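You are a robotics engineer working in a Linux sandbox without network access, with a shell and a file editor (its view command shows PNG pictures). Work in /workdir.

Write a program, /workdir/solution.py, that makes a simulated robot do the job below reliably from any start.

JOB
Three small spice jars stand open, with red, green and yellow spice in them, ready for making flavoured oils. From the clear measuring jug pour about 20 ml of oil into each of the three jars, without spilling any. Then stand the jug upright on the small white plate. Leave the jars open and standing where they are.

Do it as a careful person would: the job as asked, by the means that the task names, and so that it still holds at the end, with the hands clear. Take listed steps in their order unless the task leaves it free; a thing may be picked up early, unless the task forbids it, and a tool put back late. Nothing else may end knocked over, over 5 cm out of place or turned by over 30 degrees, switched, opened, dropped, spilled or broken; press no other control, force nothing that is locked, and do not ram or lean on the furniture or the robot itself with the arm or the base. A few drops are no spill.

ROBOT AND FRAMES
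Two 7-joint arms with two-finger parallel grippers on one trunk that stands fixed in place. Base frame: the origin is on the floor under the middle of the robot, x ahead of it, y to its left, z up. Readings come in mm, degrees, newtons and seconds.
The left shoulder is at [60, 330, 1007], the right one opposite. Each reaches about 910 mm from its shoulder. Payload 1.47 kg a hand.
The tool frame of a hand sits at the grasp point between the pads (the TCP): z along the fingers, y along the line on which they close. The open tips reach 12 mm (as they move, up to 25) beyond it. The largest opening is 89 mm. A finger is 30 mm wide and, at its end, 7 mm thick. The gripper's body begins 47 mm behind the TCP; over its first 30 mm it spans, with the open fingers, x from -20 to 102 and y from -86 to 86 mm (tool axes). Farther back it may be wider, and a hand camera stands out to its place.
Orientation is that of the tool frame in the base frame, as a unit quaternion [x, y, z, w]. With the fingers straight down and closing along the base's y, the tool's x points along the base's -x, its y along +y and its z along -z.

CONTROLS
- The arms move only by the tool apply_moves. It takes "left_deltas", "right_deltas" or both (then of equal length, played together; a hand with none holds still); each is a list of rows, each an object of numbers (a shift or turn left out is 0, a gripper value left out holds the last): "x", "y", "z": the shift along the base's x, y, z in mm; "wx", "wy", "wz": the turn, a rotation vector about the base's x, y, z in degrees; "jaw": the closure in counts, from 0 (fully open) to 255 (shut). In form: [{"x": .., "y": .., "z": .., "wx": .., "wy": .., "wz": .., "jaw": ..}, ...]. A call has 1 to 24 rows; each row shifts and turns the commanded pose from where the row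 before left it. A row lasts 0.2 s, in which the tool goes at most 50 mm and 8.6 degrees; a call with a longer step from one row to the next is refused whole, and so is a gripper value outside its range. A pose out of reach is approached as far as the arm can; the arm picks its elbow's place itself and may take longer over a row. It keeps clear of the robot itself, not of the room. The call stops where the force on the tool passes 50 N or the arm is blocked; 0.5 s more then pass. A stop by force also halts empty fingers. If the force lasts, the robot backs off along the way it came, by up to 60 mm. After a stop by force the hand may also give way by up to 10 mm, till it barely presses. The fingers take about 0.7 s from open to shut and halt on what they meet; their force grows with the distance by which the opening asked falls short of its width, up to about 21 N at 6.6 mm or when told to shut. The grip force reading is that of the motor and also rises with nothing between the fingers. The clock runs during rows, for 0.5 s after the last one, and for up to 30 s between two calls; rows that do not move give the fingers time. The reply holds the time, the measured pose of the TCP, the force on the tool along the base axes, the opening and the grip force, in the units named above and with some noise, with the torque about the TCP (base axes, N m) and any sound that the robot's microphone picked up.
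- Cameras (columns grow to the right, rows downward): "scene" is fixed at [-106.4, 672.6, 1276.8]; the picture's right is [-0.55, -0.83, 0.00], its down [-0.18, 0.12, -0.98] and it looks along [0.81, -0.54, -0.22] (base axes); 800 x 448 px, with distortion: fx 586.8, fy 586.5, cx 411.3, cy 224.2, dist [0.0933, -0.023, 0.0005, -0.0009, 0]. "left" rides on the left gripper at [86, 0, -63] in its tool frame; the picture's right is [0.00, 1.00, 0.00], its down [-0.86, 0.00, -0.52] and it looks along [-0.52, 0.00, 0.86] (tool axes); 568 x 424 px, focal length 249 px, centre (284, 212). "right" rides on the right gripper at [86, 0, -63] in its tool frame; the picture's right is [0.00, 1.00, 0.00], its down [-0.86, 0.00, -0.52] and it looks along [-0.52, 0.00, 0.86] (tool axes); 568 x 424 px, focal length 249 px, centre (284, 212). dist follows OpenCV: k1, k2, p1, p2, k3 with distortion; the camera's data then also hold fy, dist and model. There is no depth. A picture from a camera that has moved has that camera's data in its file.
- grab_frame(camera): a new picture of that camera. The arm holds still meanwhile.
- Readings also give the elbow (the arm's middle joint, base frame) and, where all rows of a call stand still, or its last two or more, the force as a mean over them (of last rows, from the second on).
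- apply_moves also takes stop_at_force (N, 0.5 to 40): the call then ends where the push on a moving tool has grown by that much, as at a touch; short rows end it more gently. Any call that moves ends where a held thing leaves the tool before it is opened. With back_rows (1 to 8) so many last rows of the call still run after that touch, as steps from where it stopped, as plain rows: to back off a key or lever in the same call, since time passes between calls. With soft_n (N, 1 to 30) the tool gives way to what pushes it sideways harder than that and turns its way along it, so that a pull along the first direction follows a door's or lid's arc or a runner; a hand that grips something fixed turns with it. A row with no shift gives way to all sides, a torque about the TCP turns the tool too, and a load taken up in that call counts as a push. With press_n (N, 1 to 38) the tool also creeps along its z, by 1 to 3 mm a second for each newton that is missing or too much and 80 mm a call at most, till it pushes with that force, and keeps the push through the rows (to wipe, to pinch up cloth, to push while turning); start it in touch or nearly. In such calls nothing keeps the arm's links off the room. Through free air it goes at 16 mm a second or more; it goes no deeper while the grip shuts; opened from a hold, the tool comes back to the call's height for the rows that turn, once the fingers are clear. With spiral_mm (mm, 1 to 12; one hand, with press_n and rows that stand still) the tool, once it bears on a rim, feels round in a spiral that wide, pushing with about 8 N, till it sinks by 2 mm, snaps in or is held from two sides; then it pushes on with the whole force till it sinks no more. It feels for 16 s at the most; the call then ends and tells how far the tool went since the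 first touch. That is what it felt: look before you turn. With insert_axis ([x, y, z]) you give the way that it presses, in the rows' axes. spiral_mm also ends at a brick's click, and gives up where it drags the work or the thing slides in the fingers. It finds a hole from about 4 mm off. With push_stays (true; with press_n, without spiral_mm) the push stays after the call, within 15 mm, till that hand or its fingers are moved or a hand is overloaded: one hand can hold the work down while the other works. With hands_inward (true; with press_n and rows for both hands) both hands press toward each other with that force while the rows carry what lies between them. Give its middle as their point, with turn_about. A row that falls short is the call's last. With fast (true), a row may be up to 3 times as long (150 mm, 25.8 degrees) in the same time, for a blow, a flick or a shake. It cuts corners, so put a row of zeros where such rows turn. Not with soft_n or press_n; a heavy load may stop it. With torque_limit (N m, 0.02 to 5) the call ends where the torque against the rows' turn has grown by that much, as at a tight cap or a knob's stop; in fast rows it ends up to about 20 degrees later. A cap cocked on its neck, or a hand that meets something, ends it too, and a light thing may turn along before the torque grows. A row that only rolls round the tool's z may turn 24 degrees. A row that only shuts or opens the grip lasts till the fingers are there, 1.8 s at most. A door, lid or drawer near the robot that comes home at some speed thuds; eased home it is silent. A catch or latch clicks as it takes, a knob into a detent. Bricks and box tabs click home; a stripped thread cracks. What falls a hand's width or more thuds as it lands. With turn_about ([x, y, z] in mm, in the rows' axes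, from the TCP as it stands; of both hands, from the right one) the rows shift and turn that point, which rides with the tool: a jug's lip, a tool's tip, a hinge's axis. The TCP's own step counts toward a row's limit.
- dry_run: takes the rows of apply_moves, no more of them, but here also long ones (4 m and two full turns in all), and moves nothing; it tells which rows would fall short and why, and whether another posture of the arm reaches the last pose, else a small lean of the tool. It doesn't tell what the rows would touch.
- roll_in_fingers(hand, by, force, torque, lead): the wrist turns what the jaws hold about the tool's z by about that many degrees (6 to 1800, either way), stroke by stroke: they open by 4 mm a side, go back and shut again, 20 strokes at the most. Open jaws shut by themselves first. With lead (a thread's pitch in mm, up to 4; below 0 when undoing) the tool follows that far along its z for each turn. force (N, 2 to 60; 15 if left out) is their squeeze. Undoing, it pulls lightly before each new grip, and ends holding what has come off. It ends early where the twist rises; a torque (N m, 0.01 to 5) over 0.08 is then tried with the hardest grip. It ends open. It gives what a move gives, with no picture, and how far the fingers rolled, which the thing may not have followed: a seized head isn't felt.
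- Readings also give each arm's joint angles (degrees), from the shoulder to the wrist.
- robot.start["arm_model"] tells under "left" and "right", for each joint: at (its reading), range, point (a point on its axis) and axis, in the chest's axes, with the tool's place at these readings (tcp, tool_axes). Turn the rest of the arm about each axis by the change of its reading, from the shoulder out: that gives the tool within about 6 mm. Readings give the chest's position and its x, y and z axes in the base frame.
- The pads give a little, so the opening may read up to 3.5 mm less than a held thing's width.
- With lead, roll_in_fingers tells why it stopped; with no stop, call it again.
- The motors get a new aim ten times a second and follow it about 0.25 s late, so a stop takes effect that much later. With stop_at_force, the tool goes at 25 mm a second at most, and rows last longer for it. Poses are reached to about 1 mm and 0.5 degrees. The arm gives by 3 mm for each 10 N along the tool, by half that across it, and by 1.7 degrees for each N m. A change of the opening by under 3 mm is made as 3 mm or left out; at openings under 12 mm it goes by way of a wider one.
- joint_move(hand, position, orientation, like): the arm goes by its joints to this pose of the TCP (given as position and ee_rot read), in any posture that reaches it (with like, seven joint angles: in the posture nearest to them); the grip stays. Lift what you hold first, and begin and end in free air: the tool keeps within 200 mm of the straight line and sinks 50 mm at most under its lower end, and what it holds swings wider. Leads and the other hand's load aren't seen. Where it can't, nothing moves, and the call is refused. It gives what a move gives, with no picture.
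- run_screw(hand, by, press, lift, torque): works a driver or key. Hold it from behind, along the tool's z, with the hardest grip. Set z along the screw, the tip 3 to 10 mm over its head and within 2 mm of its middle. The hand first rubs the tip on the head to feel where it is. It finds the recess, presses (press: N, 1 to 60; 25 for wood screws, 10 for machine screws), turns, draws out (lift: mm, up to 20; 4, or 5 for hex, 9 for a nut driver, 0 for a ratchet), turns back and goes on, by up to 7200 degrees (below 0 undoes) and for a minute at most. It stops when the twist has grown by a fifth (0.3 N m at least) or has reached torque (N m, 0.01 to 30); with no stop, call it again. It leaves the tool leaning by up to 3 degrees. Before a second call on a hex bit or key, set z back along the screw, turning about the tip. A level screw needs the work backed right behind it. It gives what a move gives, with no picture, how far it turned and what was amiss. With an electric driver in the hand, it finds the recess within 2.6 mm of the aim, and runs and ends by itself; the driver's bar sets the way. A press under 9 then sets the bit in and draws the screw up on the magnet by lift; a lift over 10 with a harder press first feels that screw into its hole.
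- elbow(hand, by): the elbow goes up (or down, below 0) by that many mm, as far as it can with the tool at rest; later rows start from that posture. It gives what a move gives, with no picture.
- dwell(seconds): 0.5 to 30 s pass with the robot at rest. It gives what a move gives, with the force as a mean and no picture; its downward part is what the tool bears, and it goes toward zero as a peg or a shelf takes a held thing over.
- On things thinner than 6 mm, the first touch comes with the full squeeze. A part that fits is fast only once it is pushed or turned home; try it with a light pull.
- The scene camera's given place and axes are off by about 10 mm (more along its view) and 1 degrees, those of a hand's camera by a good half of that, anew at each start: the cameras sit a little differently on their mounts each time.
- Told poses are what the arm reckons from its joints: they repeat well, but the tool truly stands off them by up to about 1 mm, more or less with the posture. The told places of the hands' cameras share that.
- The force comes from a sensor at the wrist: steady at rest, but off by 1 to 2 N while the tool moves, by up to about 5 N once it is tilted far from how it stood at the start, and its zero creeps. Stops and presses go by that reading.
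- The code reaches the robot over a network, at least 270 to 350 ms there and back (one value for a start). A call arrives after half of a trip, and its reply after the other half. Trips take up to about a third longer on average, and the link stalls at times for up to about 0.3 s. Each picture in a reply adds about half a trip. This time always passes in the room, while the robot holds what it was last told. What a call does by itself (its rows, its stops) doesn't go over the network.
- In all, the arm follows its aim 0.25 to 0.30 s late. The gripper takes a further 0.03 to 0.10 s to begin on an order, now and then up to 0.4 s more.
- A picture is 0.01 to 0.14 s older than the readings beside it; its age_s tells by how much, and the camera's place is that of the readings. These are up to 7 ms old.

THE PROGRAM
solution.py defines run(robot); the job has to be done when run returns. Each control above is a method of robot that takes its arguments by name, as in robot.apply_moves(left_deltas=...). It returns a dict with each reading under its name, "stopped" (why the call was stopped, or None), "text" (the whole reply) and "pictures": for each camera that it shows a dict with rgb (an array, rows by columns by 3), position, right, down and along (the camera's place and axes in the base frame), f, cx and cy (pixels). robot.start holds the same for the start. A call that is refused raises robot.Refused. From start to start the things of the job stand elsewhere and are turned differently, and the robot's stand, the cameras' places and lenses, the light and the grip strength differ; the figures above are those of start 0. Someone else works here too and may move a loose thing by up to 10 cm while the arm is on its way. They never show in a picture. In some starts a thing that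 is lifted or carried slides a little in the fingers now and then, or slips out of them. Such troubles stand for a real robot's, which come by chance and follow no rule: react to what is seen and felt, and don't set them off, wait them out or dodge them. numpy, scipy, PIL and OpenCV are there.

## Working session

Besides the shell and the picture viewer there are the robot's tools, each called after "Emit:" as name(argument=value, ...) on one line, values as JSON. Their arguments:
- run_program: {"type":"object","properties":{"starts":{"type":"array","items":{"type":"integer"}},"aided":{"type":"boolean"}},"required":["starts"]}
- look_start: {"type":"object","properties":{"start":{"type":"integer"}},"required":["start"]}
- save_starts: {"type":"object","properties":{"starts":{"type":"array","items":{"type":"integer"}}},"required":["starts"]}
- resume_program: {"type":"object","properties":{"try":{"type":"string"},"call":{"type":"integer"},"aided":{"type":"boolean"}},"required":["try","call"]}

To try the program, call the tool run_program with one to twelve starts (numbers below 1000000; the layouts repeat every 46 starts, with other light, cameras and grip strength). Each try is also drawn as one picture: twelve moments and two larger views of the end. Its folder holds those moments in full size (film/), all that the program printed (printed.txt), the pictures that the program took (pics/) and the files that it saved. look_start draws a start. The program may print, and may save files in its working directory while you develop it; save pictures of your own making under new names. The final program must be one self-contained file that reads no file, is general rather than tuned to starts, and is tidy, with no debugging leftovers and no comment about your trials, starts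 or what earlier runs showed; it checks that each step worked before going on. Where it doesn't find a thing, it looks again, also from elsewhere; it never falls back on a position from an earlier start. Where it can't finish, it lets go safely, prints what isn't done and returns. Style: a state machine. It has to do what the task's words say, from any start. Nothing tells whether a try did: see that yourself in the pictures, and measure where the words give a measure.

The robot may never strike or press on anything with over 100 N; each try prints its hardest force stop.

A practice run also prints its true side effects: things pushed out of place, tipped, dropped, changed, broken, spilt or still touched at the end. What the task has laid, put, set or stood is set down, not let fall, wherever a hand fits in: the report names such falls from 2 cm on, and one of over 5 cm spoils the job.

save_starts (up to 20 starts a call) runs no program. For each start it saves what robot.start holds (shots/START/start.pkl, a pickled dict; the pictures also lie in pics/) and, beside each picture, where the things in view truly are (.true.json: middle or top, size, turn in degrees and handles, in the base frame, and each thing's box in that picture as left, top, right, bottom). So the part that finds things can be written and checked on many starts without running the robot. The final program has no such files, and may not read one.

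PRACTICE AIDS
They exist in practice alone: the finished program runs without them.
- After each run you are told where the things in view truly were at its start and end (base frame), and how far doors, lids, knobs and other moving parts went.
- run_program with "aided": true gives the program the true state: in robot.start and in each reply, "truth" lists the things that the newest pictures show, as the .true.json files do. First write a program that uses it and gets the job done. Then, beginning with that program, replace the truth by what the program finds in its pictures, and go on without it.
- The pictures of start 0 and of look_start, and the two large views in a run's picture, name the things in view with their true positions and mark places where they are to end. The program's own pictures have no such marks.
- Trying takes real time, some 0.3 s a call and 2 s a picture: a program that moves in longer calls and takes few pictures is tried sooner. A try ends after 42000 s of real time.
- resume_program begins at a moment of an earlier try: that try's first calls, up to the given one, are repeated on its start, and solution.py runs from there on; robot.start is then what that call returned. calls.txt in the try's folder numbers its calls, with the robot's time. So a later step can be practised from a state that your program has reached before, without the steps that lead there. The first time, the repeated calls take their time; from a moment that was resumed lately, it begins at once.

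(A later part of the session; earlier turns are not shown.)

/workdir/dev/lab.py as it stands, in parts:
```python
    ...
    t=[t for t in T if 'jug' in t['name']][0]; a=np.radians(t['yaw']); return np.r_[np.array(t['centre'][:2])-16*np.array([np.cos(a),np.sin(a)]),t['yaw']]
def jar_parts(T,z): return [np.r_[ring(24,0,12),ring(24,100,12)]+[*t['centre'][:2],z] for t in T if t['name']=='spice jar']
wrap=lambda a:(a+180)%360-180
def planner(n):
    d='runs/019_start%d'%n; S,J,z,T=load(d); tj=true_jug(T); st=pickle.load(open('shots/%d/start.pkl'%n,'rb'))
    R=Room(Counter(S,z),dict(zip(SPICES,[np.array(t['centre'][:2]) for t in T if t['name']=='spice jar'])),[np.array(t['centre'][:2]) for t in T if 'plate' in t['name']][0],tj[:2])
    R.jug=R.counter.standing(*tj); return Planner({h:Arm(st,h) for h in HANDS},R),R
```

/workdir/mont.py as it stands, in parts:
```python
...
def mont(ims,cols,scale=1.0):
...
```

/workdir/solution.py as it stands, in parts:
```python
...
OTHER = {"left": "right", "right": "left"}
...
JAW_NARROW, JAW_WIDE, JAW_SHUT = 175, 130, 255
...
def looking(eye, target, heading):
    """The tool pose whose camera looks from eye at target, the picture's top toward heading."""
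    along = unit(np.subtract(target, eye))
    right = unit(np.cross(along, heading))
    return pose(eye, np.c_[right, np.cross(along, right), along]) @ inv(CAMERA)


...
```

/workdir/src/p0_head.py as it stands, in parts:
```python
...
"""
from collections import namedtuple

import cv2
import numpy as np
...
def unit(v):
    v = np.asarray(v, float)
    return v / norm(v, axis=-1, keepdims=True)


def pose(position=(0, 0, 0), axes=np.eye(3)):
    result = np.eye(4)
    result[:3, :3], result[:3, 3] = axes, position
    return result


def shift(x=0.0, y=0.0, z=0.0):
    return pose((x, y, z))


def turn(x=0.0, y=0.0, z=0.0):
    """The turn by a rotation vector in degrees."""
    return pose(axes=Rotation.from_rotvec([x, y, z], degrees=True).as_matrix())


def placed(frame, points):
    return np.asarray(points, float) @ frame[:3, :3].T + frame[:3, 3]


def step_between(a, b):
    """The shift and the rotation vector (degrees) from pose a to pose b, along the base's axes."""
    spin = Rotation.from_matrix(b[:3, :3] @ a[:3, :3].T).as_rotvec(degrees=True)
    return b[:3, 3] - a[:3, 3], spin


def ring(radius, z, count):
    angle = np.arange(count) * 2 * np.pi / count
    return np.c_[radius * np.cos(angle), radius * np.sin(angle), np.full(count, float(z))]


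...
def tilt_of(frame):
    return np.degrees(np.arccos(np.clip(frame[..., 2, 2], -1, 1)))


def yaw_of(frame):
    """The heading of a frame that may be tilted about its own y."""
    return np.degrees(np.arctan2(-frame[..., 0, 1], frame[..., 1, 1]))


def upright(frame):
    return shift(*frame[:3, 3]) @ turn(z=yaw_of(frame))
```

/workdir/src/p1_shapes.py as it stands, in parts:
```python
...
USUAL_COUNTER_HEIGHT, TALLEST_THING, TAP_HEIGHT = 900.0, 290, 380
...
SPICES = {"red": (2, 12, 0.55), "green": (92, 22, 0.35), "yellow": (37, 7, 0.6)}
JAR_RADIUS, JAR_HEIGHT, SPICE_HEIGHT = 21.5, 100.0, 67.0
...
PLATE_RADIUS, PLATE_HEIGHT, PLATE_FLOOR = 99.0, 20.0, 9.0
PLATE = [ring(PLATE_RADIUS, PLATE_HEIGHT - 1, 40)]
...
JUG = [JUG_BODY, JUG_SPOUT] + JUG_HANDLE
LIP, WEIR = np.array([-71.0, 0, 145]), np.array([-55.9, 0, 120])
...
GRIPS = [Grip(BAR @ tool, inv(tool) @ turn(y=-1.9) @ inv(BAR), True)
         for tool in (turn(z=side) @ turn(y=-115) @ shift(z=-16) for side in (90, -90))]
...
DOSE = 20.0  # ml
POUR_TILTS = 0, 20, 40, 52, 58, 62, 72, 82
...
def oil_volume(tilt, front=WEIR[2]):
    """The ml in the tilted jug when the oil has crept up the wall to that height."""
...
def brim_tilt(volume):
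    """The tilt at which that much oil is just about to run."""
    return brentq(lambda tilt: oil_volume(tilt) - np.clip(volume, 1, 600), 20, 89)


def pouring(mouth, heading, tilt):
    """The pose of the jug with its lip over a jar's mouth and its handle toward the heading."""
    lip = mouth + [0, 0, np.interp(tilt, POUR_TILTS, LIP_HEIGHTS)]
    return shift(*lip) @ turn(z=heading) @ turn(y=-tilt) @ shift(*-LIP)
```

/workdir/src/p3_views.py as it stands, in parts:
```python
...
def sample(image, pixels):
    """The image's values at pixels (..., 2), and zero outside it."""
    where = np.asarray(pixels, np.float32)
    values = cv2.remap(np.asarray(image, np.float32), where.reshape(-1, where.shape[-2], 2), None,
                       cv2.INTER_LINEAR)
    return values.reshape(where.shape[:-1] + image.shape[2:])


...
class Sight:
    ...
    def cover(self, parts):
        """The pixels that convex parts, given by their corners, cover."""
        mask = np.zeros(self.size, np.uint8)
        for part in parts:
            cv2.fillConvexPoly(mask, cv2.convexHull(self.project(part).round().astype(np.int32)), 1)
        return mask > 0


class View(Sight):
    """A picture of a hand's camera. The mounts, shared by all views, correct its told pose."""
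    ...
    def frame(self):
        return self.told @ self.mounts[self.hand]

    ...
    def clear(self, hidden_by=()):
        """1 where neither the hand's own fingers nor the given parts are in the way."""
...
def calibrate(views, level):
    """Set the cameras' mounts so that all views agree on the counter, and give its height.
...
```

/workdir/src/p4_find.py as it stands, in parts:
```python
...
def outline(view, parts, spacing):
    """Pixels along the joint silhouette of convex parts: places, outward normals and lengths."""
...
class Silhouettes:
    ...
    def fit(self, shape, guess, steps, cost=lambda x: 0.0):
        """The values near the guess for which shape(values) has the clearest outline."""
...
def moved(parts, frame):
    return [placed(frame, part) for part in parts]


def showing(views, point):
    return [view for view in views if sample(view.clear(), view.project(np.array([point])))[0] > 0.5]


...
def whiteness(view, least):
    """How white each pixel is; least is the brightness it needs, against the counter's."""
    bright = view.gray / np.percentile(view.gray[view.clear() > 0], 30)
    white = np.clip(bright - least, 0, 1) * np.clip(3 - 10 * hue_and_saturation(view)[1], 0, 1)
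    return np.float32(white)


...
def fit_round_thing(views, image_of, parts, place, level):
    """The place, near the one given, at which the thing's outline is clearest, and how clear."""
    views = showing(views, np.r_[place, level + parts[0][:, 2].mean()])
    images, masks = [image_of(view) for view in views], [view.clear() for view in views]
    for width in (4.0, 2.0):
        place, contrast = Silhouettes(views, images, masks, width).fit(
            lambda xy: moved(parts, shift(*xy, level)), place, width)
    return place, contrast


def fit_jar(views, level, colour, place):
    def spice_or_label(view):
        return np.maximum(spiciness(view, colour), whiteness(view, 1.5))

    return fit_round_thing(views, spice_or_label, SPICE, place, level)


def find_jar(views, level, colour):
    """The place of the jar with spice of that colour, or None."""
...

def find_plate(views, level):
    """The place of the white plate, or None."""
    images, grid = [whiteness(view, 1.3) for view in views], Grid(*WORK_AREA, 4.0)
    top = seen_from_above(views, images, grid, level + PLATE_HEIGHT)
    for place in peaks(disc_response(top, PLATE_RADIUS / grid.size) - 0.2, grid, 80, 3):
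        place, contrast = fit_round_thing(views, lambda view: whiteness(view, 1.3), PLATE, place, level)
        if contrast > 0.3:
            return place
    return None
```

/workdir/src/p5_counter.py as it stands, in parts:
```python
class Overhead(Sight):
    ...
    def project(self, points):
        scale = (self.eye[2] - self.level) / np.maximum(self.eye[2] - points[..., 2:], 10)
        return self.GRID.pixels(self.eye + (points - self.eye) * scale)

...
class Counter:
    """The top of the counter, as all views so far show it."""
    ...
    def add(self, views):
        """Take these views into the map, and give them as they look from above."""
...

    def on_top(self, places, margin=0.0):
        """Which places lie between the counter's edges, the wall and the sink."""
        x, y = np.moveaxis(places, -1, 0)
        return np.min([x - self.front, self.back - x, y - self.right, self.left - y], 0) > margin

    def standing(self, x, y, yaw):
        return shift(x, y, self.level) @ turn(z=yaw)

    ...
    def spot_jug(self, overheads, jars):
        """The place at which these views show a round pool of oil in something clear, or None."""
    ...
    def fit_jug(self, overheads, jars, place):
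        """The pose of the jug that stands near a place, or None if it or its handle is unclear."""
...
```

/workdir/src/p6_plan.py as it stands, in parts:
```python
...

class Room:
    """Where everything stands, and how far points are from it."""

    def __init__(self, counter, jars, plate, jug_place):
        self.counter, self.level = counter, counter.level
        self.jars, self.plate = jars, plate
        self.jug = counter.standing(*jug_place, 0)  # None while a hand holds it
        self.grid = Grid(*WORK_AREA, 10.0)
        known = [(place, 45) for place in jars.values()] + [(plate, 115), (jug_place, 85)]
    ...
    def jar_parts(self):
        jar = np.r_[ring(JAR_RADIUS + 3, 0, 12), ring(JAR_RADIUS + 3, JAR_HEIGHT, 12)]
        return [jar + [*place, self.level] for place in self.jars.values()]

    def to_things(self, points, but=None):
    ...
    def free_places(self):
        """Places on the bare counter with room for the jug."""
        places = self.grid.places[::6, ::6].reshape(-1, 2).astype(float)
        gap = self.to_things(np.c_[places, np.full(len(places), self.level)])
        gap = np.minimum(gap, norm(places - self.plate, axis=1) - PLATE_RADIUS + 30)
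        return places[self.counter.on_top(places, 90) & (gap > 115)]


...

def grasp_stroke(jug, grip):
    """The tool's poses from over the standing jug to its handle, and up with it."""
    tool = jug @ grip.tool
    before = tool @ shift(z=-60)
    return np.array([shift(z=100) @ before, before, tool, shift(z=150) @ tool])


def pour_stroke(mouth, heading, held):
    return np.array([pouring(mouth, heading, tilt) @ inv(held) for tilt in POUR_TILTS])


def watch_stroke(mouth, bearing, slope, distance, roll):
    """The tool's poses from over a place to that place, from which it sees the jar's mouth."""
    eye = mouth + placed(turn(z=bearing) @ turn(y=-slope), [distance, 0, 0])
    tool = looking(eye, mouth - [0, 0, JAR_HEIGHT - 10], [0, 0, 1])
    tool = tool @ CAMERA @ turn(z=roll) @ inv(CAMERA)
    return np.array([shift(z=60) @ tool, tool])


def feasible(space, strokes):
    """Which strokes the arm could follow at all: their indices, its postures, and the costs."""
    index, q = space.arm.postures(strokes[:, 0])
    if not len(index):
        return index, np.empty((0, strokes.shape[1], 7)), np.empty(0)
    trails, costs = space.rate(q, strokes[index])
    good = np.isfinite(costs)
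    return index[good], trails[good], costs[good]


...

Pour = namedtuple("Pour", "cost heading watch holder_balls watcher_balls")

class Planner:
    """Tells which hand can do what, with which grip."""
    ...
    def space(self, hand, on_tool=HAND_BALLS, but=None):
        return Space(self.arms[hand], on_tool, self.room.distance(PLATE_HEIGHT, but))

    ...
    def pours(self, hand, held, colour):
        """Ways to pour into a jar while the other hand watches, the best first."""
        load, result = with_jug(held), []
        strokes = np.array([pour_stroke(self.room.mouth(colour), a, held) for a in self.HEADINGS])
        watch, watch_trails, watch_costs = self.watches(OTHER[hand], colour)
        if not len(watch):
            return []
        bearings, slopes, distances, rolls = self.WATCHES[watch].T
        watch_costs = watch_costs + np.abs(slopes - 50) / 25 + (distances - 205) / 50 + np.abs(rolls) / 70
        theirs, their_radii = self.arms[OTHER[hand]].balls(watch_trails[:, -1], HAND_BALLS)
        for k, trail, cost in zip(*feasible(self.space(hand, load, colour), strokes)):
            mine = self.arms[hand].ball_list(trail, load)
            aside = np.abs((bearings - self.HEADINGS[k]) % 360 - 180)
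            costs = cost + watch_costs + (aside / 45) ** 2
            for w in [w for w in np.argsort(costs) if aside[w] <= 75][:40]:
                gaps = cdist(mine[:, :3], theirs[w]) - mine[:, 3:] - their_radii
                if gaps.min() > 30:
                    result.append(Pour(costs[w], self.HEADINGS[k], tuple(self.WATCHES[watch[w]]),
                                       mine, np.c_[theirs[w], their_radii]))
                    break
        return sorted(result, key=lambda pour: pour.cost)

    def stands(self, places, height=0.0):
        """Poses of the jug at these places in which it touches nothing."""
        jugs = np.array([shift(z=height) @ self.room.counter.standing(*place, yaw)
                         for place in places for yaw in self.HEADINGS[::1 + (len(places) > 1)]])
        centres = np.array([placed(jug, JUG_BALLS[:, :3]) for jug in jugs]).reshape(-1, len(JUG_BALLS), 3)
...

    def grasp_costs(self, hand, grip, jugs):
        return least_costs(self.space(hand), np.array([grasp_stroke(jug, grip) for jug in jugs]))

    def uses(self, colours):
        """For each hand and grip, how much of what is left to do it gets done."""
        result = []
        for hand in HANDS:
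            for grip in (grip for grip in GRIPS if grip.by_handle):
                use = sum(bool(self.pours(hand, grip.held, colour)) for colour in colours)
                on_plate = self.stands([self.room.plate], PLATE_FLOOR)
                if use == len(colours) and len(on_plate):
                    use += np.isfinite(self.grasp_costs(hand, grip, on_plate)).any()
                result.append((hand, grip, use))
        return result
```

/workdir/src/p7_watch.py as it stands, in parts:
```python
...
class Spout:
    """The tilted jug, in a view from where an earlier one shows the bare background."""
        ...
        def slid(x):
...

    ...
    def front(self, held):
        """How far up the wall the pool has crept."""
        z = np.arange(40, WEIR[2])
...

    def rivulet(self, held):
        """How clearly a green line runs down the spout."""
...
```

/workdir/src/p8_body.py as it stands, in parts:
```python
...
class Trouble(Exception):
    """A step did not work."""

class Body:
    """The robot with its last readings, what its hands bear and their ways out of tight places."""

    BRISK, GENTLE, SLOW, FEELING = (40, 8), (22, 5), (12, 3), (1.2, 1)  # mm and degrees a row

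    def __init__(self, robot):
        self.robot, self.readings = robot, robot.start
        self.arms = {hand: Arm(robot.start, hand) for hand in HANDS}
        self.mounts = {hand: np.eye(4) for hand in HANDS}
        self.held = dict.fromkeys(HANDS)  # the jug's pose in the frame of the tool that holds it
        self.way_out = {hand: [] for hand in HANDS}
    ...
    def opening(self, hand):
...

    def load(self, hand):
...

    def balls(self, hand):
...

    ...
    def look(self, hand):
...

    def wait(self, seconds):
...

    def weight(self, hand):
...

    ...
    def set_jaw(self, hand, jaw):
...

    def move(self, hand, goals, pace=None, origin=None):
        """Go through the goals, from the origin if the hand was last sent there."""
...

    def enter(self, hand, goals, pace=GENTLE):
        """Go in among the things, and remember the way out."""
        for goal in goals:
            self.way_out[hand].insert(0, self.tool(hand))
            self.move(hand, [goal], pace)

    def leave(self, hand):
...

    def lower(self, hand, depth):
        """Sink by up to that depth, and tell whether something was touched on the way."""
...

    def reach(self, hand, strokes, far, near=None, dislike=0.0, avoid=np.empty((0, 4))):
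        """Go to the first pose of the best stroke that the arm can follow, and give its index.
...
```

```bash
cd /workdir && cat >> src/p8_body.py <<'EOF'

class Pourer:
    """One hand that tilts the jug over a jar, and the other that watches it."""

    AIMING_TILT, LAST_TILT = 58.0, 86.0

    def __init__(self, body, hand, mouth, heading, background, check):
        self.body, self.hand, self.mouth, self.heading = body, hand, mouth, heading
        self.background, self.check = background, check
        self.asked, self.sent = 0.0, body.tool(hand)
        self.front, self.running = 0.0, False

    @property
    def tilt(self):
        return tilt_of(self.body.tool(self.hand) @ self.body.held[self.hand])

    def tool_at(self, tilt):
        return pouring(self.mouth, self.heading, tilt) @ inv(self.body.held[self.hand])

    def tilt_to(self, tilt):
        if tilt > self.LAST_TILT:
            raise Trouble("the jug cannot be tilted any further")
        self.body.way_out[self.hand] = [self.tool_at(passed) for passed in POUR_TILTS[::-1]
                                        if passed <= self.asked]
        self.body.move(self.hand, [self.tool_at(tilt)], Body.SLOW, self.sent)
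        self.asked, self.sent = tilt, self.tool_at(tilt)

    def observe(self):
        """See where the oil is, and bring the lip back over the jar if the jug has slid."""
        view, held = self.body.look(OTHER[self.hand]), self.body.held[self.hand]
        self.check(view)
        spout = Spout(view, self.background, self.body.tool(self.hand), held)
        fitted, contrast = spout.fit(held)
        if contrast > 0.12 and norm(placed(fitted, LIP) - placed(held, LIP)) > 2:
            self.body.held[self.hand] = held = fitted
            self.tilt_to(self.asked)
        self.front, self.running = spout.front(held), spout.rivulet(held) > 0.015

    def aim(self):
        """Bring the lip down over the jar."""
        for tilt in (tilt for tilt in POUR_TILTS if 0 < tilt <= self.AIMING_TILT):
            self.check(self.body.look(OTHER[self.hand]))
            self.tilt_to(tilt)
        self.observe()

    def find_volume(self, expected):
        """Tilt until the oil just runs, and give the ml in the jug."""
        dry = self.tilt
        while not self.running:
            dry = self.tilt
            if expected:
                step = np.clip((brim_tilt(expected) - 1.2 - dry) / 1.5, 0.25, 4)
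            else:
                step = np.interp(self.front, [60, 85, 100], [1.5, 0.7, 0.25])
            self.tilt_to(self.asked + step)
            self.body.wait(1.0)
            self.observe()
        return oil_volume((dry + self.tilt) / 2)

    def drain_to(self, volume):
        """Tilt on until that much is left in the jug, wait for the last drop, and give what is left."""
        while (lack := brim_tilt(volume) - self.tilt) > 0.12:
            self.tilt_to(self.asked + np.clip(0.6 * lack, 0.12, 0.5))
            self.observe()
        for waited in range(0, 30, 2):
            if waited >= 10 and not self.running:
                break
            self.body.wait(1.5)
            self.observe()
        return oil_volume(self.tilt)

EOF
cat > src/p9_job.py <<'EOF'

# ----------------------------------------------------------------------------------- the job

State = Enum("State", "SURVEY FIND_JUG GRASP CHOOSE WATCH POUR SET_ASIDE PLACE CHECK "
                      "RECOVER GIVE_UP DONE")


class Job:
    """A state machine. Each state has a method of its name, which gives the next state."""

    MOST_TROUBLES = 12
    # Where the left camera stands, the point of the counter it looks at, and its heading.
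    # The right camera does the same on its side.
    SURVEY = [((400, 400), (470, 370), 0), ((710, 310), (770, 270), -6), ((660, 40), (700, 40), -27),
              ((540, 70), (540, 0), -90), ((400, 120), (470, 100), -17)]
    FAR_RIGHT = (700, -540), (720, -480), 17

    def __init__(self, robot):
        self.robot, self.body = robot, Body(robot)
        self.views = [self.body.view(hand, robot.start) for hand in HANDS]
        self.room = self.planner = None
        self.todo = list(SPICES)  # the first is the jar in hand
        self.holder = self.grip = self.pours = self.background = self.bearing = None
        self.volume = None  # ml in the jug, once known
        self.keep = None  # ml that are to stay in the jug, while a jar has got part of its dose
        self.missing = set()  # things that are no longer where they were
        self.troubles = 0

    def run(self):
        state = State.SURVEY
        while state is not State.DONE:
            try:
                state = getattr(self, state.name.lower())()
            except (Trouble, self.robot.Refused) as trouble:
                print(f"{state.name}: {trouble}")
                self.troubles += 1
                if state is State.GIVE_UP:
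                    break
                state = State.RECOVER if self.troubles <= self.MOST_TROUBLES else State.GIVE_UP

    # The states.

    def survey(self):
        """Look over the whole counter, each further time from other places, and find the things."""
        aside = self.body.rng.normal(size=2) * 50 * min(self.troubles, 1)
        for hand in HANDS[::-1]:
            self.body.set_jaw(hand, JAW_NARROW)
            self.park(hand)
        for hand, side in (("right", -1), ("left", 1)):
            stops = [((x, side * y), (u, side * v), side * a) for (x, y), (u, v), a in self.SURVEY]
            stops[1:1] = [self.FAR_RIGHT] * (hand == "right")
            for eye, target, heading in stops:
                self.views += self.look_from(hand, np.r_[eye + aside, USUAL_COUNTER_HEIGHT + 445],
                                             np.r_[target + 2 * aside, USUAL_COUNTER_HEIGHT], heading)
            self.park(hand)
        views, self.views = self.views, []
        level = required(calibrate(views, USUAL_COUNTER_HEIGHT), "the counter")
        jars = {colour: required(find_jar(views, level, colour), f"the {colour} jar")
                for colour in SPICES}
        plate = required(find_plate(views, level), "the plate")
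        counter = Counter(views, level)
        jug = required(counter.spot_jug(counter.overheads, jar_parts(jars, level)), "the jug")
        self.room = Room(counter, jars, plate, jug)
        self.planner = Planner(self.body.arms, self.room)
        return State.FIND_JUG

    def find_jug(self):
        """Measure from close by where the jug stands and where its handle points."""
        room, counter = self.room, self.room.counter
        counter.forget(moved(JUG, room.jug))
        overheads = counter.add(self.look_round(room.jug[:2, 3]))
        place = required(counter.spot_jug(overheads, room.jar_parts()), "the jug")
        room.jug = counter.standing(*place, 0)
        room.jug = required(counter.fit_jug(overheads, room.jar_parts(), place), "the jug's handle")
        return State.GRASP

    def grasp(self):
        """Take the jug with the hand and the grip that get the most done, and lift it."""
        body, room = self.body, self.room
        for hand, grip in self.planner.grasps(self.todo):
            stroke = grasp_stroke(room.jug, grip.tool)
            self.park(OTHER[hand])
            if body.reach(hand, stroke[None], room.aloft(), self.planner.space(hand)) is not None:
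                break
        else:
            raise Trouble("no hand can get at the jug")
        for goal in stroke[1:3]:
            view = body.look(hand)
            self.check_jars(view)
            if not room.counter.shows_jug(view, room.jar_parts(), room.jug):
                raise Trouble("the jug is not where it was")
            body.enter(hand, goal)
        empty = body.weight(hand)
        body.set_jaw(hand, JAW_SHUT)
        if grip.by_handle and not 6 < body.opening(hand) < 16:
            raise Trouble("the fingers have not closed on the handle")
        body.move(hand, [shift(z=12) @ stroke[2]], Body.SLOW)
        if body.weight(hand) - empty < 1:
            raise Trouble("the jug has not come up with the hand")
        self.take(hand, grip)
        body.move(hand, stroke[3:], Body.SLOW)
        return State.CHOOSE

    def choose(self):
        """Decide what to do with the jug as it is held now."""
        if not self.grip.by_handle:
            return State.SET_ASIDE
        if not self.todo:
            return State.PLACE
        held = self.body.held[self.holder]
        options = {colour: pours for colour in self.todo[:1 if self.keep else None]
                   if (pours := self.planner.pours(self.holder, held, colour))}
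        if not options:
            return State.SET_ASIDE
        colour = max(options, key=lambda colour: options[colour][0].cost)  # while the tilt is least
        self.todo.sort(key=colour.__ne__)
        self.pours = options[colour]
        return State.WATCH

    def watch(self):
        """Bring the free hand's camera to the jar, and measure the jar's place from there."""
        body, room, colour, watcher = self.body, self.room, self.todo[0], OTHER[self.holder]
        mouth = room.mouth(colour)
        while self.pours:
            pour = self.pours.pop(0)
            self.park(self.holder, np.r_[pour.watcher_balls, [[*mouth, 150]]])
            if body.reach(watcher, watch_stroke(mouth, *pour.watch)[None], room.aloft(),
                          self.planner.space(watcher), avoid=pour.holder_balls) is not None:
                break
        else:
            raise Trouble(f"the {watcher} hand cannot get a view of the {colour} jar")
        self.check_jars(body.look(watcher))
        body.enter(watcher, watch_stroke(mouth, *pour.watch)[1])
        body.wait(1.0)
        self.background, self.bearing = body.look(watcher), pour.watch[0]
        room.jars[colour] = self.check_jar(self.background, colour, 10)
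        return State.POUR

    def pour(self):
        """Pour one dose into the jar that is being watched."""
        body, colour, hand = self.body, self.todo[0], self.holder
        mouth, headings = self.room.mouth(colour), Planner.HEADINGS
        strokes = np.array([pour_stroke(mouth, heading, body.held[hand]) for heading in headings])
        chosen = body.reach(hand, strokes, self.room.aloft(),
                            self.planner.space(hand, body.load(hand), colour),
                            askance(self.bearing, headings))
        if chosen is None:
            raise Trouble(f"the jug cannot be brought over the {colour} jar")
        pourer = Pourer(body, hand, mouth, headings[chosen], self.background,
                        lambda view: self.check_jar(view, colour, 5))
        pourer.aim()
        self.volume = pourer.find_volume(self.volume)
        self.keep = self.keep or self.volume - DOSE
        self.volume = pourer.drain_to(self.keep)
        print(f"poured about {DOSE + self.keep - self.volume:.0f} ml into the {colour} jar")
        self.todo, self.keep = self.todo[1:], None
        body.leave(hand)
        body.leave(OTHER[hand])
        return State.CHOOSE

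    def set_aside(self):
        """Stand the jug where it can be taken with a better grip."""
        jugs = self.planner.stands(self.room.free_places())
        if not self.set_down(jugs, self.planner.regrasp_costs(jugs, self.todo), self.check_jars):
            raise Trouble("there is no place at which to change the grip")
        return State.FIND_JUG

    def place(self):
        """Stand the jug in the middle of the plate."""
        if self.set_down(self.planner.stands([self.room.plate], PLATE_FLOOR), 0.0, self.check_plate):
            return State.CHECK
        return State.SET_ASIDE

    def check(self):
        """See that the jug stands on the plate, and take the hands away."""
        views = self.look_round(self.room.plate)
        for hand in HANDS:
            self.park(hand)
        print("the jug stands on the plate")
        return State.DONE

    def recover(self):
        """Get the hands out from among the things, and find again what has been moved."""
        self.withdraw()
        if self.room is None:
            return State.SURVEY
        room = self.room
        for thing in sorted(self.missing):
            if thing == "plate":
                room.plate = required(find_plate(self.look_round(room.plate), room.level), "the plate")
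            else:
                found = find_jar(self.look_round(room.jars[thing]), room.level, thing)
                room.jars[thing] = required(found, f"the {thing} jar")
            self.missing.remove(thing)
        return State.CHOOSE if self.holder else State.FIND_JUG

    def give_up(self):
        """Say what is not done, and leave the jug standing safely."""
        undone = [f"oil for the {colour} jar" for colour in self.todo] + ["the jug on the plate"]
        print("not done:", ", ".join(undone))
        self.withdraw()
        if self.holder:
            self.set_down(self.planner.stands(self.room.free_places()), 0.0, lambda view: None)
        for hand in HANDS:
            self.park(hand)
        return State.DONE

    # Looking.

    def aloft(self):
        return self.room.aloft() if self.room else unknown_room

    def look_from(self, hand, eye, target, heading):
        """A list of one view from the eye or from as near to it as the arm gets; else empty."""
        back = unit((self.body.arms[hand].shoulder - eye) * [1, 1, 0])
        strokes = np.array([[looking(eye + far * back + [0, 0, up], target, turn(z=heading)[:3, 0])]
                            for far, up in ((0, 0), (30, 30), (90, 50), (170, 60), (280, 60))])
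        if self.body.reach(hand, strokes, self.aloft(), dislike=2.0 * np.arange(5)) is None:
            return []
        return [self.body.look(hand)]

    def look_round(self, place):
        """Views of a place from several sides, by the nearest free hand."""
        hand = OTHER[self.holder] if self.holder else HANDS[int(place[1] < -30)]
        place, views = np.r_[place, self.room.level], []
        self.park(OTHER[hand], np.array([[*place + [0, 0, 300], 250]]))
        out = unit((place - self.body.arms[hand].shoulder) * [1, 1, 0])
        for aside in ((-100, 0), (-20, 90), (60, 0), (-20, -90)):
            eye = place + placed(turn(z=20 * self.troubles), [*aside, 340])
            views += self.look_from(hand, eye, place + [0, 0, 110] - 75 * out,
                                    np.degrees(np.arctan2(out[1], out[0])))
        if not views:
            raise Trouble(f"the {hand} hand cannot get a view")
        return views

    def check_jar(self, view, colour, tolerance):
        """The place of a jar that the view has to show within that many mm of where it was."""
        place, contrast = fit_jar([view], self.room.level, colour, self.room.jars[colour])
        if contrast < 0.1 or norm(place - self.room.jars[colour]) > tolerance:
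            self.missing.add(colour)
            raise Trouble(f"the {colour} jar is not where it was")
        return place

    def check_jars(self, view):
        """Make sure that the view shows no jar beside the place where it was."""
        for colour, place in self.room.jars.items():
            found = find_jar([view], self.room.level, colour)
            if found is not None and 15 < norm(found - place) < 130:
                self.check_jar(view, colour, 15)

    def check_plate(self, view):
        self.check_jars(view)
        place, contrast = fit_plate([view], self.room.level, self.room.plate)
        if contrast < 0.15 or norm(place - self.room.plate) > 12:
            self.missing.add("plate")
            raise Trouble("the plate is not where it was")

    # Moving.

    def park(self, hand, avoid=np.empty((0, 4))):
        """Take a hand to its own side; with the jug, only if it is near the balls to avoid."""
        body, held, side = self.body, self.body.held[hand], 1 if hand == "left" else -1
        if held is None:
            poses = [looking([x, side * y, 1380], [x + 70, side * (y - 30), USUAL_COUNTER_HEIGHT],
                             [1, 0, 0]) for x, y in ((350, 480), (280, 540))]
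            if min(norm(step_between(body.tool(hand), rest)[0]) for rest in poses) < 20:
                return
        else:
            poses = [shift(x, side * y, self.room.level + 170) @ turn(z=yaw) @ inv(held)
                     for x in (280, 400, 520) for y in (200, 350, 500) for yaw in range(0, 360, 30)]
            if gap_between(body.balls(hand)[3:], avoid) > 20:
                return
        body.reach(hand, np.array(poses)[:, None], self.aloft(), avoid=avoid)

    def take(self, hand, grip):
        self.room.counter.forget(moved(JUG, self.room.jug))
        self.holder, self.grip, self.room.jug = hand, grip, None
        self.body.held[hand], self.body.way_out[hand] = grip.held, []

    def let_go(self):
        """Open the fingers round the jug, which stands where the hand had it."""
        body, hand = self.body, self.holder
        self.room.jug = self.room.counter.standing(*(body.tool(hand) @ body.held[hand])[:2, 3],
                                                   yaw_of(body.tool(hand) @ body.held[hand]))
        self.holder = body.held[hand] = None
        body.way_out[hand] = list(grasp_stroke(np.eye(4), body.tool(hand))[1::-1])
        body.set_jaw(hand, JAW_NARROW)

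    def set_down(self, jugs, dislike, check):
        """Stand the jug in the best of these poses, and tell whether one was within reach."""
        body, hand = self.body, self.holder
        if not len(jugs):
            return False
        strokes = np.array([grasp_stroke(jug, inv(body.held[hand]))[::-1] for jug in jugs])
        self.park(OTHER[hand])
        chosen = body.reach(hand, strokes, self.room.aloft(), self.planner.space(hand), dislike)
        if chosen is None:
            return False
        check(body.look(hand))
        body.enter(hand, shift(z=30) @ strokes[chosen, 1])
        if not body.lower(hand, 48):
            raise Trouble("the jug has not come to stand")
        self.let_go()
        body.leave(hand)
        return True

    def withdraw(self):
        body = self.body
        if self.holder and self.grip.by_handle and body.opening(self.holder) < 4:
            self.let_go()
        for hand in sorted(HANDS, key=lambda hand: hand != self.holder):
            if hand != self.holder:
                body.set_jaw(hand, JAW_NARROW)
            body.leave(hand)


def run(robot):
    Job(robot).run()
EOF
python3 - <<'EOF'
import re
def sub(f,a,b,n=1):
    s=open(f).read(); assert a in s,(f,a); open(f,'w').write(s.replace(a,b) if n==0 else s.replace(a,b,n))
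sub('src/p0_head.py','from collections import namedtuple\n','from collections import namedtuple\nfrom enum import Enum\n')
sub('src/p0_head.py','''def upright(frame):
    return shift(*frame[:3, 3]) @ turn(z=yaw_of(frame))
''','''def gap_between(balls, others):
    """The least gap between two lists of balls (x, y, z, radius)."""
    return (cdist(balls[:, :3], others[:, :3]) - balls[:, 3:] - others[:, 3]).min(initial=np.inf)
''')
sub('src/p8_body.py','''    def enter(self, hand, goals, pace=GENTLE):
        """Go in among the things, and remember the way out."""
        for goal in goals:
            self.way_out[hand].insert(0, self.tool(hand))
            self.move(hand, [goal], pace)
''','''    def enter(self, hand, goal):
        """Go in among the things, and remember the way out."""
        self.way_out[hand].insert(0, self.tool(hand))
        self.move(hand, [goal], self.SLOW)
''')
sub('src/p8_body.py','''

class Body:''','''

def required(found, what):
    if found is None:
        raise Trouble(f"{what} was not found")
    return found


class Body:''')
sub('src/p4_find.py','''def find_plate(views, level):''','''def fit_plate(views, level, place):
    return fit_round_thing(views, lambda view: whiteness(view, 1.3), PLATE, place, level)


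def find_plate(views, level):''')
sub('src/p4_find.py','''        place, contrast = fit_round_thing(views, lambda view: whiteness(view, 1.3), PLATE, place, level)
        if''','''        place, contrast = fit_plate(views, level, place)
        if''')
sub('src/p4_find.py','''def showing(views, point):
    return [view for view in views if sample(view.clear(), view.project(np.array([point])))[0] > 0.5]
''','''def showing(views, points):
    return [view for view in views if sample(view.clear(), view.project(points)).mean() > 0.3]
''')
sub('src/p4_find.py','showing(views, np.r_[place, level + parts[0][:, 2].mean()])','showing(views, parts[0] + [*place, level])')
sub('src/p5_counter.py','''    def on_top(self''','''    def forget(self, parts):
        """Leave out what the views so far show of a thing that may not stay where it is."""
        for overhead in self.overheads:
            overhead.seen &= ~overhead.cover(parts)

    def on_top(self''')
open('src/p5_counter.py','a').write('''
    def shows_jug(self, view, jars, jug):
        """Whether the view shows the jug where it is expected."""
        return True

''')
f='src/p6_plan.py'
sub(f,'''class Room:''','''def jar_parts(jars, level):
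    jar = np.r_[ring(JAR_RADIUS + 3, 0, 12), ring(JAR_RADIUS + 3, JAR_HEIGHT, 12)]
    return [jar + [*place, level] for place in jars.values()]


class Room:''')
sub(f,'''        jar = np.r_[ring(JAR_RADIUS + 3, 0, 12), ring(JAR_RADIUS + 3, JAR_HEIGHT, 12)]
        return [jar + [*place, self.level] for place in self.jars.values()]
''','''        return jar_parts(self.jars, self.level)
''')
sub(f,'''def grasp_stroke(jug, grip):
    """The tool's poses from over the standing jug to its handle, and up with it."""
    tool = jug @ grip.tool
''','''def grasp_stroke(jug, tool_in_jug):
    """The tool's poses from over the standing jug to its handle, and up with it."""
    tool = jug @ tool_in_jug
''')
sub(f,'grasp_stroke(jug, grip) for','grasp_stroke(jug, grip.tool) for')
sub(f,'''def feasible(space''','''def askance(bearing, heading):
    """The cost of watching a pour from that bearing instead of from straight ahead."""
    aside = np.abs((bearing - heading) % 360 - 180)
    return np.where(aside <= 75, (aside / 45) ** 2, np.inf)


def feasible(space''')
sub(f,'''            aside = np.abs((bearings - self.HEADINGS[k]) % 360 - 180)
            costs = cost + watch_costs + (aside / 45) ** 2
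            for w in [w for w in np.argsort(costs) if aside[w] <= 75][:40]:
                gaps = cdist(mine[:, :3], theirs[w]) - mine[:, 3:] - their_radii
                if gaps.min() > 30:
                    result.append(Pour(costs[w], self.HEADINGS[k], tuple(self.WATCHES[watch[w]]),
                                       mine, np.c_[theirs[w], their_radii]))
                    break
''','''            costs = cost + watch_costs + askance(bearings, self.HEADINGS[k])
            for w in np.argsort(costs)[:min(40, np.isfinite(costs).sum())]:
                watcher = np.c_[theirs[w], their_radii]
                if gap_between(mine, watcher) > 30:
                    result.append(Pour(costs[w], tuple(self.WATCHES[watch[w]]), mine, watcher))
                    break
''')
sub(f,'"cost heading watch holder_balls','"cost watch holder_balls')
s=open(f).read(); s=s[:s.index('    def uses(self')]+'''    def worth(self, hand, grip, colours):
        """How much of what is left to do gets done with that grip, and how easily."""
        if not grip.by_handle:
            return -10.0
        costs = [pours[0].cost for colour in colours if (pours := self.pours(hand, grip.held, colour))]
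        on_plate = self.stands([self.room.plate], PLATE_FLOOR)
        if len(costs) == len(colours) and len(on_plate):
            costs.append(self.grasp_costs(hand, grip, on_plate).min())
        return sum(12 - min(cost, 8) for cost in costs if np.isfinite(cost))

    def grasps(self, colours):
        """The hands and grips that can take the standing jug, the best first."""
        options = [(cost - self.worth(hand, grip, colours), hand, grip)
                   for hand in HANDS for grip in GRIPS
                   if np.isfinite(cost := self.grasp_costs(hand, grip, [self.room.jug])[0])]
        return [option[1:] for option in sorted(options, key=lambda option: option[0])]

    def regrasp_costs(self, jugs, colours):
        """For each pose of the standing jug, how poorly the job could go on from there."""
        costs = [self.grasp_costs(hand, grip, jugs) - worth for hand in HANDS for grip in GRIPS
                 if len(jugs) and (worth := self.worth(hand, grip, colours)) > 0]
        return np.min(costs, axis=0, initial=np.inf)

'''
open(f,'w').write(s)
EOF
cat > dev/dbg.py <<'EOF'

import pickle as _pk, traceback as _tb, time as _tm
class _Rec:
    def __init__(s, r): s.r=r; s.start=r.start; s.Refused=r.Refused; s.log=[('start',{},s.slim(r.start))]
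    def slim(s,o): return {**o,'pictures':{c:{k:v for k,v in p.items() if k!='rgb'} for c,p in (o.get('pictures') or {}).items()}}
    def __getattr__(s,n):
        def f(**k):
            try: o=getattr(s.r,n)(**k)
            except s.r.Refused as e: s.log.append((n,k,str(e))); raise
            s.log.append((n,k,s.slim(o))); return o
        return f
_N=[]
def _wrap(cls,name,fn):
    old=getattr(cls,name)
    def new(*a,**k):
        try: r=old(*a,**k)
        except Exception as e: _N.append((name,len(_R.log)-1,_R.log[-1][2].get('time') if isinstance(_R.log[-1][2],dict) else None,dict(error=repr(e)))); raise
        _N.append((name,len(_R.log)-1,_J.body.readings['time'],fn(r,*a))); return r
    setattr(cls,name,new)
def _state(r,j):
    R=j.room
    return dict(next=r.name,todo=list(j.todo),holder=j.holder,grip=j.grip and [g is j.grip for g in GRIPS].index(True),volume=j.volume,mounts=dict(j.body.mounts),
        **(dict(level=R.level,jars=dict(R.jars),plate=R.plate,jug=R.jug) if R else {}))
for _s in State:
    if _s.name!='DONE': _wrap(Job,_s.name.lower(),_state)
_wrap(Spout,'fit',lambda r,s,h:dict(held=h,fitted=r[0],contrast=r[1],tool=s.tool))
_wrap(Spout,'rivulet',lambda r,s,h:dict(r=r))
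_wrap(Pourer,'observe',lambda r,p:dict(asked=p.asked,tilt=p.tilt,front=p.front,running=p.running,mouth=p.mouth,heading=p.heading,hand=p.hand,held=p.body.held[p.hand]))
_wrap(Counter,'shows_jug',lambda r,c,v,jars,jug:dict(r=r,jug=jug))
_wrap(Job,'check_plate',lambda r,j,v:{})
def run(robot):
    global _R,_J
    _R=_Rec(robot); _J=Job(_R); t=_tm.process_time()
    try: _J.run()
    except Exception: print(_tb.format_exc()[-700:])
    finally: _pk.dump((_R.log,_N),open('rec.pkl','wb'))
    print('calls',len(_R.log),'t',_J.body.readings['time'],'cpu',round(_tm.process_time()-t),'left ml',_J.volume and round(_J.volume))
EOF
cat > build.sh <<'EOF'
#!/bin/sh
# ./build.sh [dbg|extra files]: solution.py from the parts
cd /workdir; cat src/p*.py > solution.py
for f in "$@"; do cat dev/$f.py >> solution.py; done
python3 -c "import ast;ast.parse(open('solution.py').read())" && wc -l solution.py
EOF
cat > dev/ed.py <<'EOF'
def sub(f,a,b):
    import glob
    f=glob.glob('/workdir/src/%s*.py'%f)[0] if '/' not in f else f
    s=open(f).read(); assert s.count(a)==1,(f,s.count(a),a); open(f,'w').write(s.replace(a,b))
EOF
chmod +x build.sh; ./build.sh dbg; sed -i 's/^def jar_parts(T,z)/def true_jar_parts(T,z)/' dev/lab.py
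```

```text
1566 solution.py
```

Emit:
run_program(starts=[7], aided=true)

```text
start 7: the program ran to its end; ended at 461 s after 190 calls; force stops 0; side effects: measuring jug is still touched; picture: runs/020_start7/film.png
truly, at the start (base frame, mm): measuring jug middle [559.0, 371.0, 982.0], turned 115.0 degrees; spice jar middle [490.0, 171.0, 960.0], turned 155.0 degrees; spice jar middle [664.0, 57.0, 960.0], turned -154.0 degrees; spice jar middle [773.0, -42.0, 960.0], turned -170.0 degrees; side plate middle [821.0, 362.0, 920.0], turned -174.0 degrees
truly, at the end (base frame, mm): measuring jug middle [606.0, 277.0, 1092.0], turned 92.0 degrees; spice jar middle [490.0, 171.0, 960.0], turned 155.0 degrees; spice jar middle [664.0, 57.0, 960.0], turned -154.0 degrees; spice jar middle [773.0, -42.0, 960.0], turned -170.0 degrees; side plate middle [821.0, 362.0, 920.0], turned -174.0 degrees; bag of flour middle [900.0, 172.0, 1004.0], turned -84.0 degrees; lid middle [470.0, -410.0, 919.0], turned -90.0 degrees; lid middle [470.0, -350.0, 919.0], turned -90.0 degrees; lid middle [530.0, -380.0, 919.0], turned -90.0 degrees
truly, parts that move: clean steel grinder jar hub turns from 0 (shut) to 360 (open) degrees: 0 at the start, 0 to 0 on the way, 0 at the end
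POUR: the left hand did not get where it was sent (fell short)
SET_ASIDE: the jug has not come to stand
SET_ASIDE: the jug has not come to stand
SET_ASIDE: the jug has not come to stand
SET_ASIDE: the jug has not come to stand
SET_ASIDE: the jug has not come to stand
SET_ASIDE: the jug has not come to stand
SET_ASIDE: the jug has not come to stand
SET_ASIDE: the jug has not come to stand
SET_ASIDE: the jug has not come to stand
SET_ASIDE: the jug has not come to stand
SET_ASIDE: the jug has not come to stand
SET_ASIDE: the jug has not come to stand
not done: oil for the yellow jar, oil for the red jar, oil for the green jar, the jug on the plate
GIVE_UP: the jug has not come to stand
calls 191 t 460.6 cpu 38 left ml 181
```

```bash
cd /workdir && cat >> dev/lab.py <<'EOF'
class Run:
    def __init__(s,d):
        s.d=d if '/' in d else sorted(glob.glob('runs/*'+d))[-1]; s.calls,s.notes=pickle.load(open(s.d+'/rec.pkl','rb'))
        s.mounts=([n[3]['mounts'] for n in s.notes if 'mounts' in n[3]] or [{h:np.eye(4) for h in HANDS}])[-1]
        F=[f for f in sorted(glob.glob(s.d+'/pics/*.png'),key=lambda f:int(os.path.basename(f).split('_')[0])) if '/000_' not in f]
        s.files=dict(zip([i for i,c in enumerate(s.calls) if c[0]=='grab_frame'],F))
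    def read(s,i):
        while not isinstance(s.calls[i][2],dict) or 'left_position' not in s.calls[i][2]: i-=1
        return s.calls[i][2]
    def reply(s,i):
        o=s.calls[i][2]
        return {**o,'pictures':{c:{**p,'rgb':cv2.imread(s.files[i] if i else s.d+'/pics/000_%s.png'%c)[...,::-1].copy()} for c,p in o['pictures'].items()}}
    def view(s,i):
        while s.calls[i][0]!='grab_frame': i-=1
        h=s.calls[i][1]['camera']; return View(s.reply(i)['pictures'][h],h,s.read(i)[h+'_grip_width'],s.mounts)
    def tool(s,i,h): r=s.read(i); return pose(r[h+'_position'],Rotation.from_quat(r[h+'_ee_rot']).as_matrix())
    def truth(s,i,name):
        while s.calls[i][0]!='grab_frame': i-=1
        return [t for t in s.calls[i][2].get('truth') or [] if name in t['name']]
EOF
cat > show.py <<'EOF'
exec(open('dev/lab.py').read())
R=Run(sys.argv[1]); full=len(sys.argv)>2
for name,i,t,d in R.notes:
    if name=='fit': F=d
    elif name=='rivulet': r=d['r']
    elif name=='observe' and 'error' not in d:
        if full: print('  %d t%.0f a%.2f m%.2f f%d r%.3f c%.2f'%(i,t,d['asked'],d['tilt'],d['front'],r,F['contrast']),(placed(F['tool']@F['fitted'],LIP)-d['mouth']).round().astype(int))
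    elif 'error' in d: print(name,i,t,d['error'])
    elif 'next' in d: print(name,i,t,d['next'],d['todo'],d['holder'],d['grip'],d['volume'] and round(d['volume']),None if d.get('jug') is None else (d['jug'][:2,3].round(1),round(yaw_of(d['jug']),1)))
EOF
python3 show.py 020_start7 1 | head -40
```

```text
survey 28 58.0 FIND_JUG ['red', 'green', 'yellow'] None None None (array([569., 359.]), np.float64(-0.0))
find_jug 36 77.0 GRASP ['red', 'green', 'yellow'] None None None (array([566.3, 356.9]), np.float64(115.1))
grasp 46 96.7 CHOOSE ['red', 'green', 'yellow'] left 0 None None
choose 46 96.7 WATCH ['yellow', 'red', 'green'] left 0 None None
watch 51 106.2 POUR ['yellow', 'red', 'green'] left 0 None None
  61 t122 a58.00 m57.77 f56 r0.003 c0.09 [19 53 -7]
  64 t126 a59.50 m59.55 f40 r0.004 c0.09 [14 39 -4]
  67 t129 a61.00 m60.72 f67 r0.005 c0.10 [ 14  47 -13]
  70 t133 a62.28 m62.12 f72 r0.003 c0.10 [  9  42 -11]
  73 t136 a63.39 m63.14 f71 r0.002 c0.10 [ 7 36 -6]
  76 t140 a64.54 m64.45 f76 r0.004 c0.09 [ 6 38 -7]
  79 t143 a65.53 m65.35 f82 r0.007 c0.11 [  7  46 -10]
  83 t150 a66.32 m66.03 f119 r0.019 c0.13 [ 12  69 -19]
  85 t151 a66.82 m66.60 f119 r0.000 c0.11 [ 5 11  5]
  87 t153 a67.21 m67.17 f119 r-0.001 c0.10 [ 5 11  6]
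  89 t156 a67.21 m67.17 f119 r0.002 c0.10 [ 5 11  6]
  91 t159 a67.21 m67.17 f119 r-0.002 c0.10 [ 5 10  7]
  93 t162 a67.21 m67.17 f119 r-0.002 c0.10 [ 5 10  7]
observe 96 167.4 Trouble('the left hand did not get where it was sent (fell short)')
pour 96 167.4 Trouble('the left hand did not get where it was sent (fell short)')
recover 100 177.6 CHOOSE ['yellow', 'red', 'green'] left 0 181 None
choose 100 177.6 SET_ASIDE ['yellow', 'red', 'green'] left 0 181 None
set_aside 106 203.4 Trouble('the jug has not come to stand')
recover 108 209.2 CHOOSE ['yellow', 'red', 'green'] left 0 181 None
choose 108 209.2 SET_ASIDE ['yellow', 'red', 'green'] left 0 181 None
set_aside 113 225.6 Trouble('the jug has not come to stand')
recover 115 230.5 CHOOSE ['yellow', 'red', 'green'] left 0 181 None
choose 115 230.5 SET_ASIDE ['yellow', 'red', 'green'] left 0 181 None
set_aside 120 246.9 Trouble('the jug has not come to stand')
recover 122 251.8 CHOOSE ['yellow', 'red', 'green'] left 0 181 None
choose 122 251.8 SET_ASIDE ['yellow', 'red', 'green'] left 0 181 None
set_aside 127 268.2 Trouble('the jug has not come to stand')
recover 129 273.2 CHOOSE ['yellow', 'red', 'green'] left 0 181 None
choose 129 273.2 SET_ASIDE ['yellow', 'red', 'green'] left 0 181 None
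set_aside 134 289.4 Trouble('the jug has not come to stand')
recover 136 294.4 CHOOSE ['yellow', 'red', 'green'] left 0 181 None
choose 136 294.4 SET_ASIDE ['yellow', 'red', 'green'] left 0 181 None
set_aside 141 310.4 Trouble('the jug has not come to stand')
recover 143 315.3 CHOOSE ['yellow', 'red', 'green'] left 0 181 None
choose 143 315.3 SET_ASIDE ['yellow', 'red', 'green'] left 0 181 None
```

View /workdir/runs/020_start7/film.png

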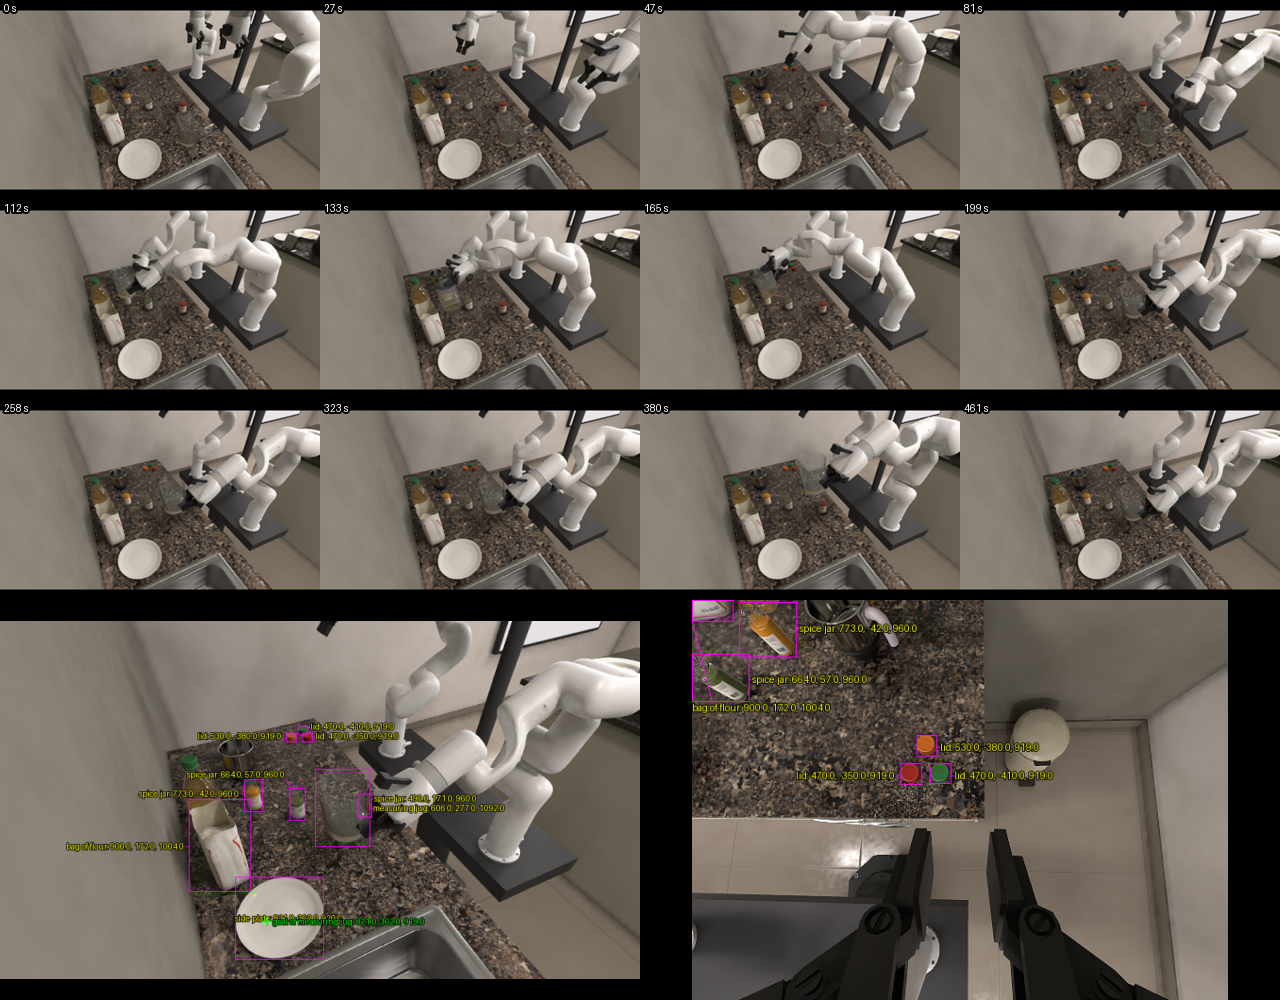

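```bash
cd /workdir && cat >> dev/lab.py <<'EOF'
def observations(R):
    out=[]
    for name,i,t,d in R.notes:
        if name=='watch' and 'next' in d: bg=i
        if name=='fit': F=d; fi=i
        if name=='observe' and 'error' not in d: out.append(dict(d,i=fi,bg=bg,t=t,tool=F['tool'],held=F['held'],fitted=F['fitted'],contrast=F['contrast']))
    return out
def dots(im,v,parts,col):
    for p,n,w in zip(*outline(v,parts,5)):
        if w>0: cv2.circle(im,tuple(p.round().astype(int)),0,col)
EOF
cat > obs.py <<'EOF'
exec(open('dev/lab.py').read())
out=[]
for a in sys.argv[1:]:
    d,ii=a.split(':'); R=Run(d); O=observations(R)
    for i in ii.split(','):
        o=min(O,key=lambda o:abs(o['i']-int(i))); v=R.view(o['i']); s=Spout(v,R.view(o['bg']),o['tool'],o['held'])
        im=cv2.cvtColor(np.uint8(np.clip(70+s.change*2500,0,255)*(.5+.5*s.clear)),8)
        dots(im,v,moved(JUG[:2],o['tool']@o['held']),(0,255,0)); dots(im,v,moved(JUG[:2],o['tool']@o['fitted']),(0,0,255))
        out.append(np.vstack([v.rgb[:330,60:510,::-1],im[:330,60:510]]))
cv2.imwrite('v/a.png',mont(out,min(4,len(out))))
EOF
python3 obs.py 020_start7:61,73,79
```

```text
(no output)
```

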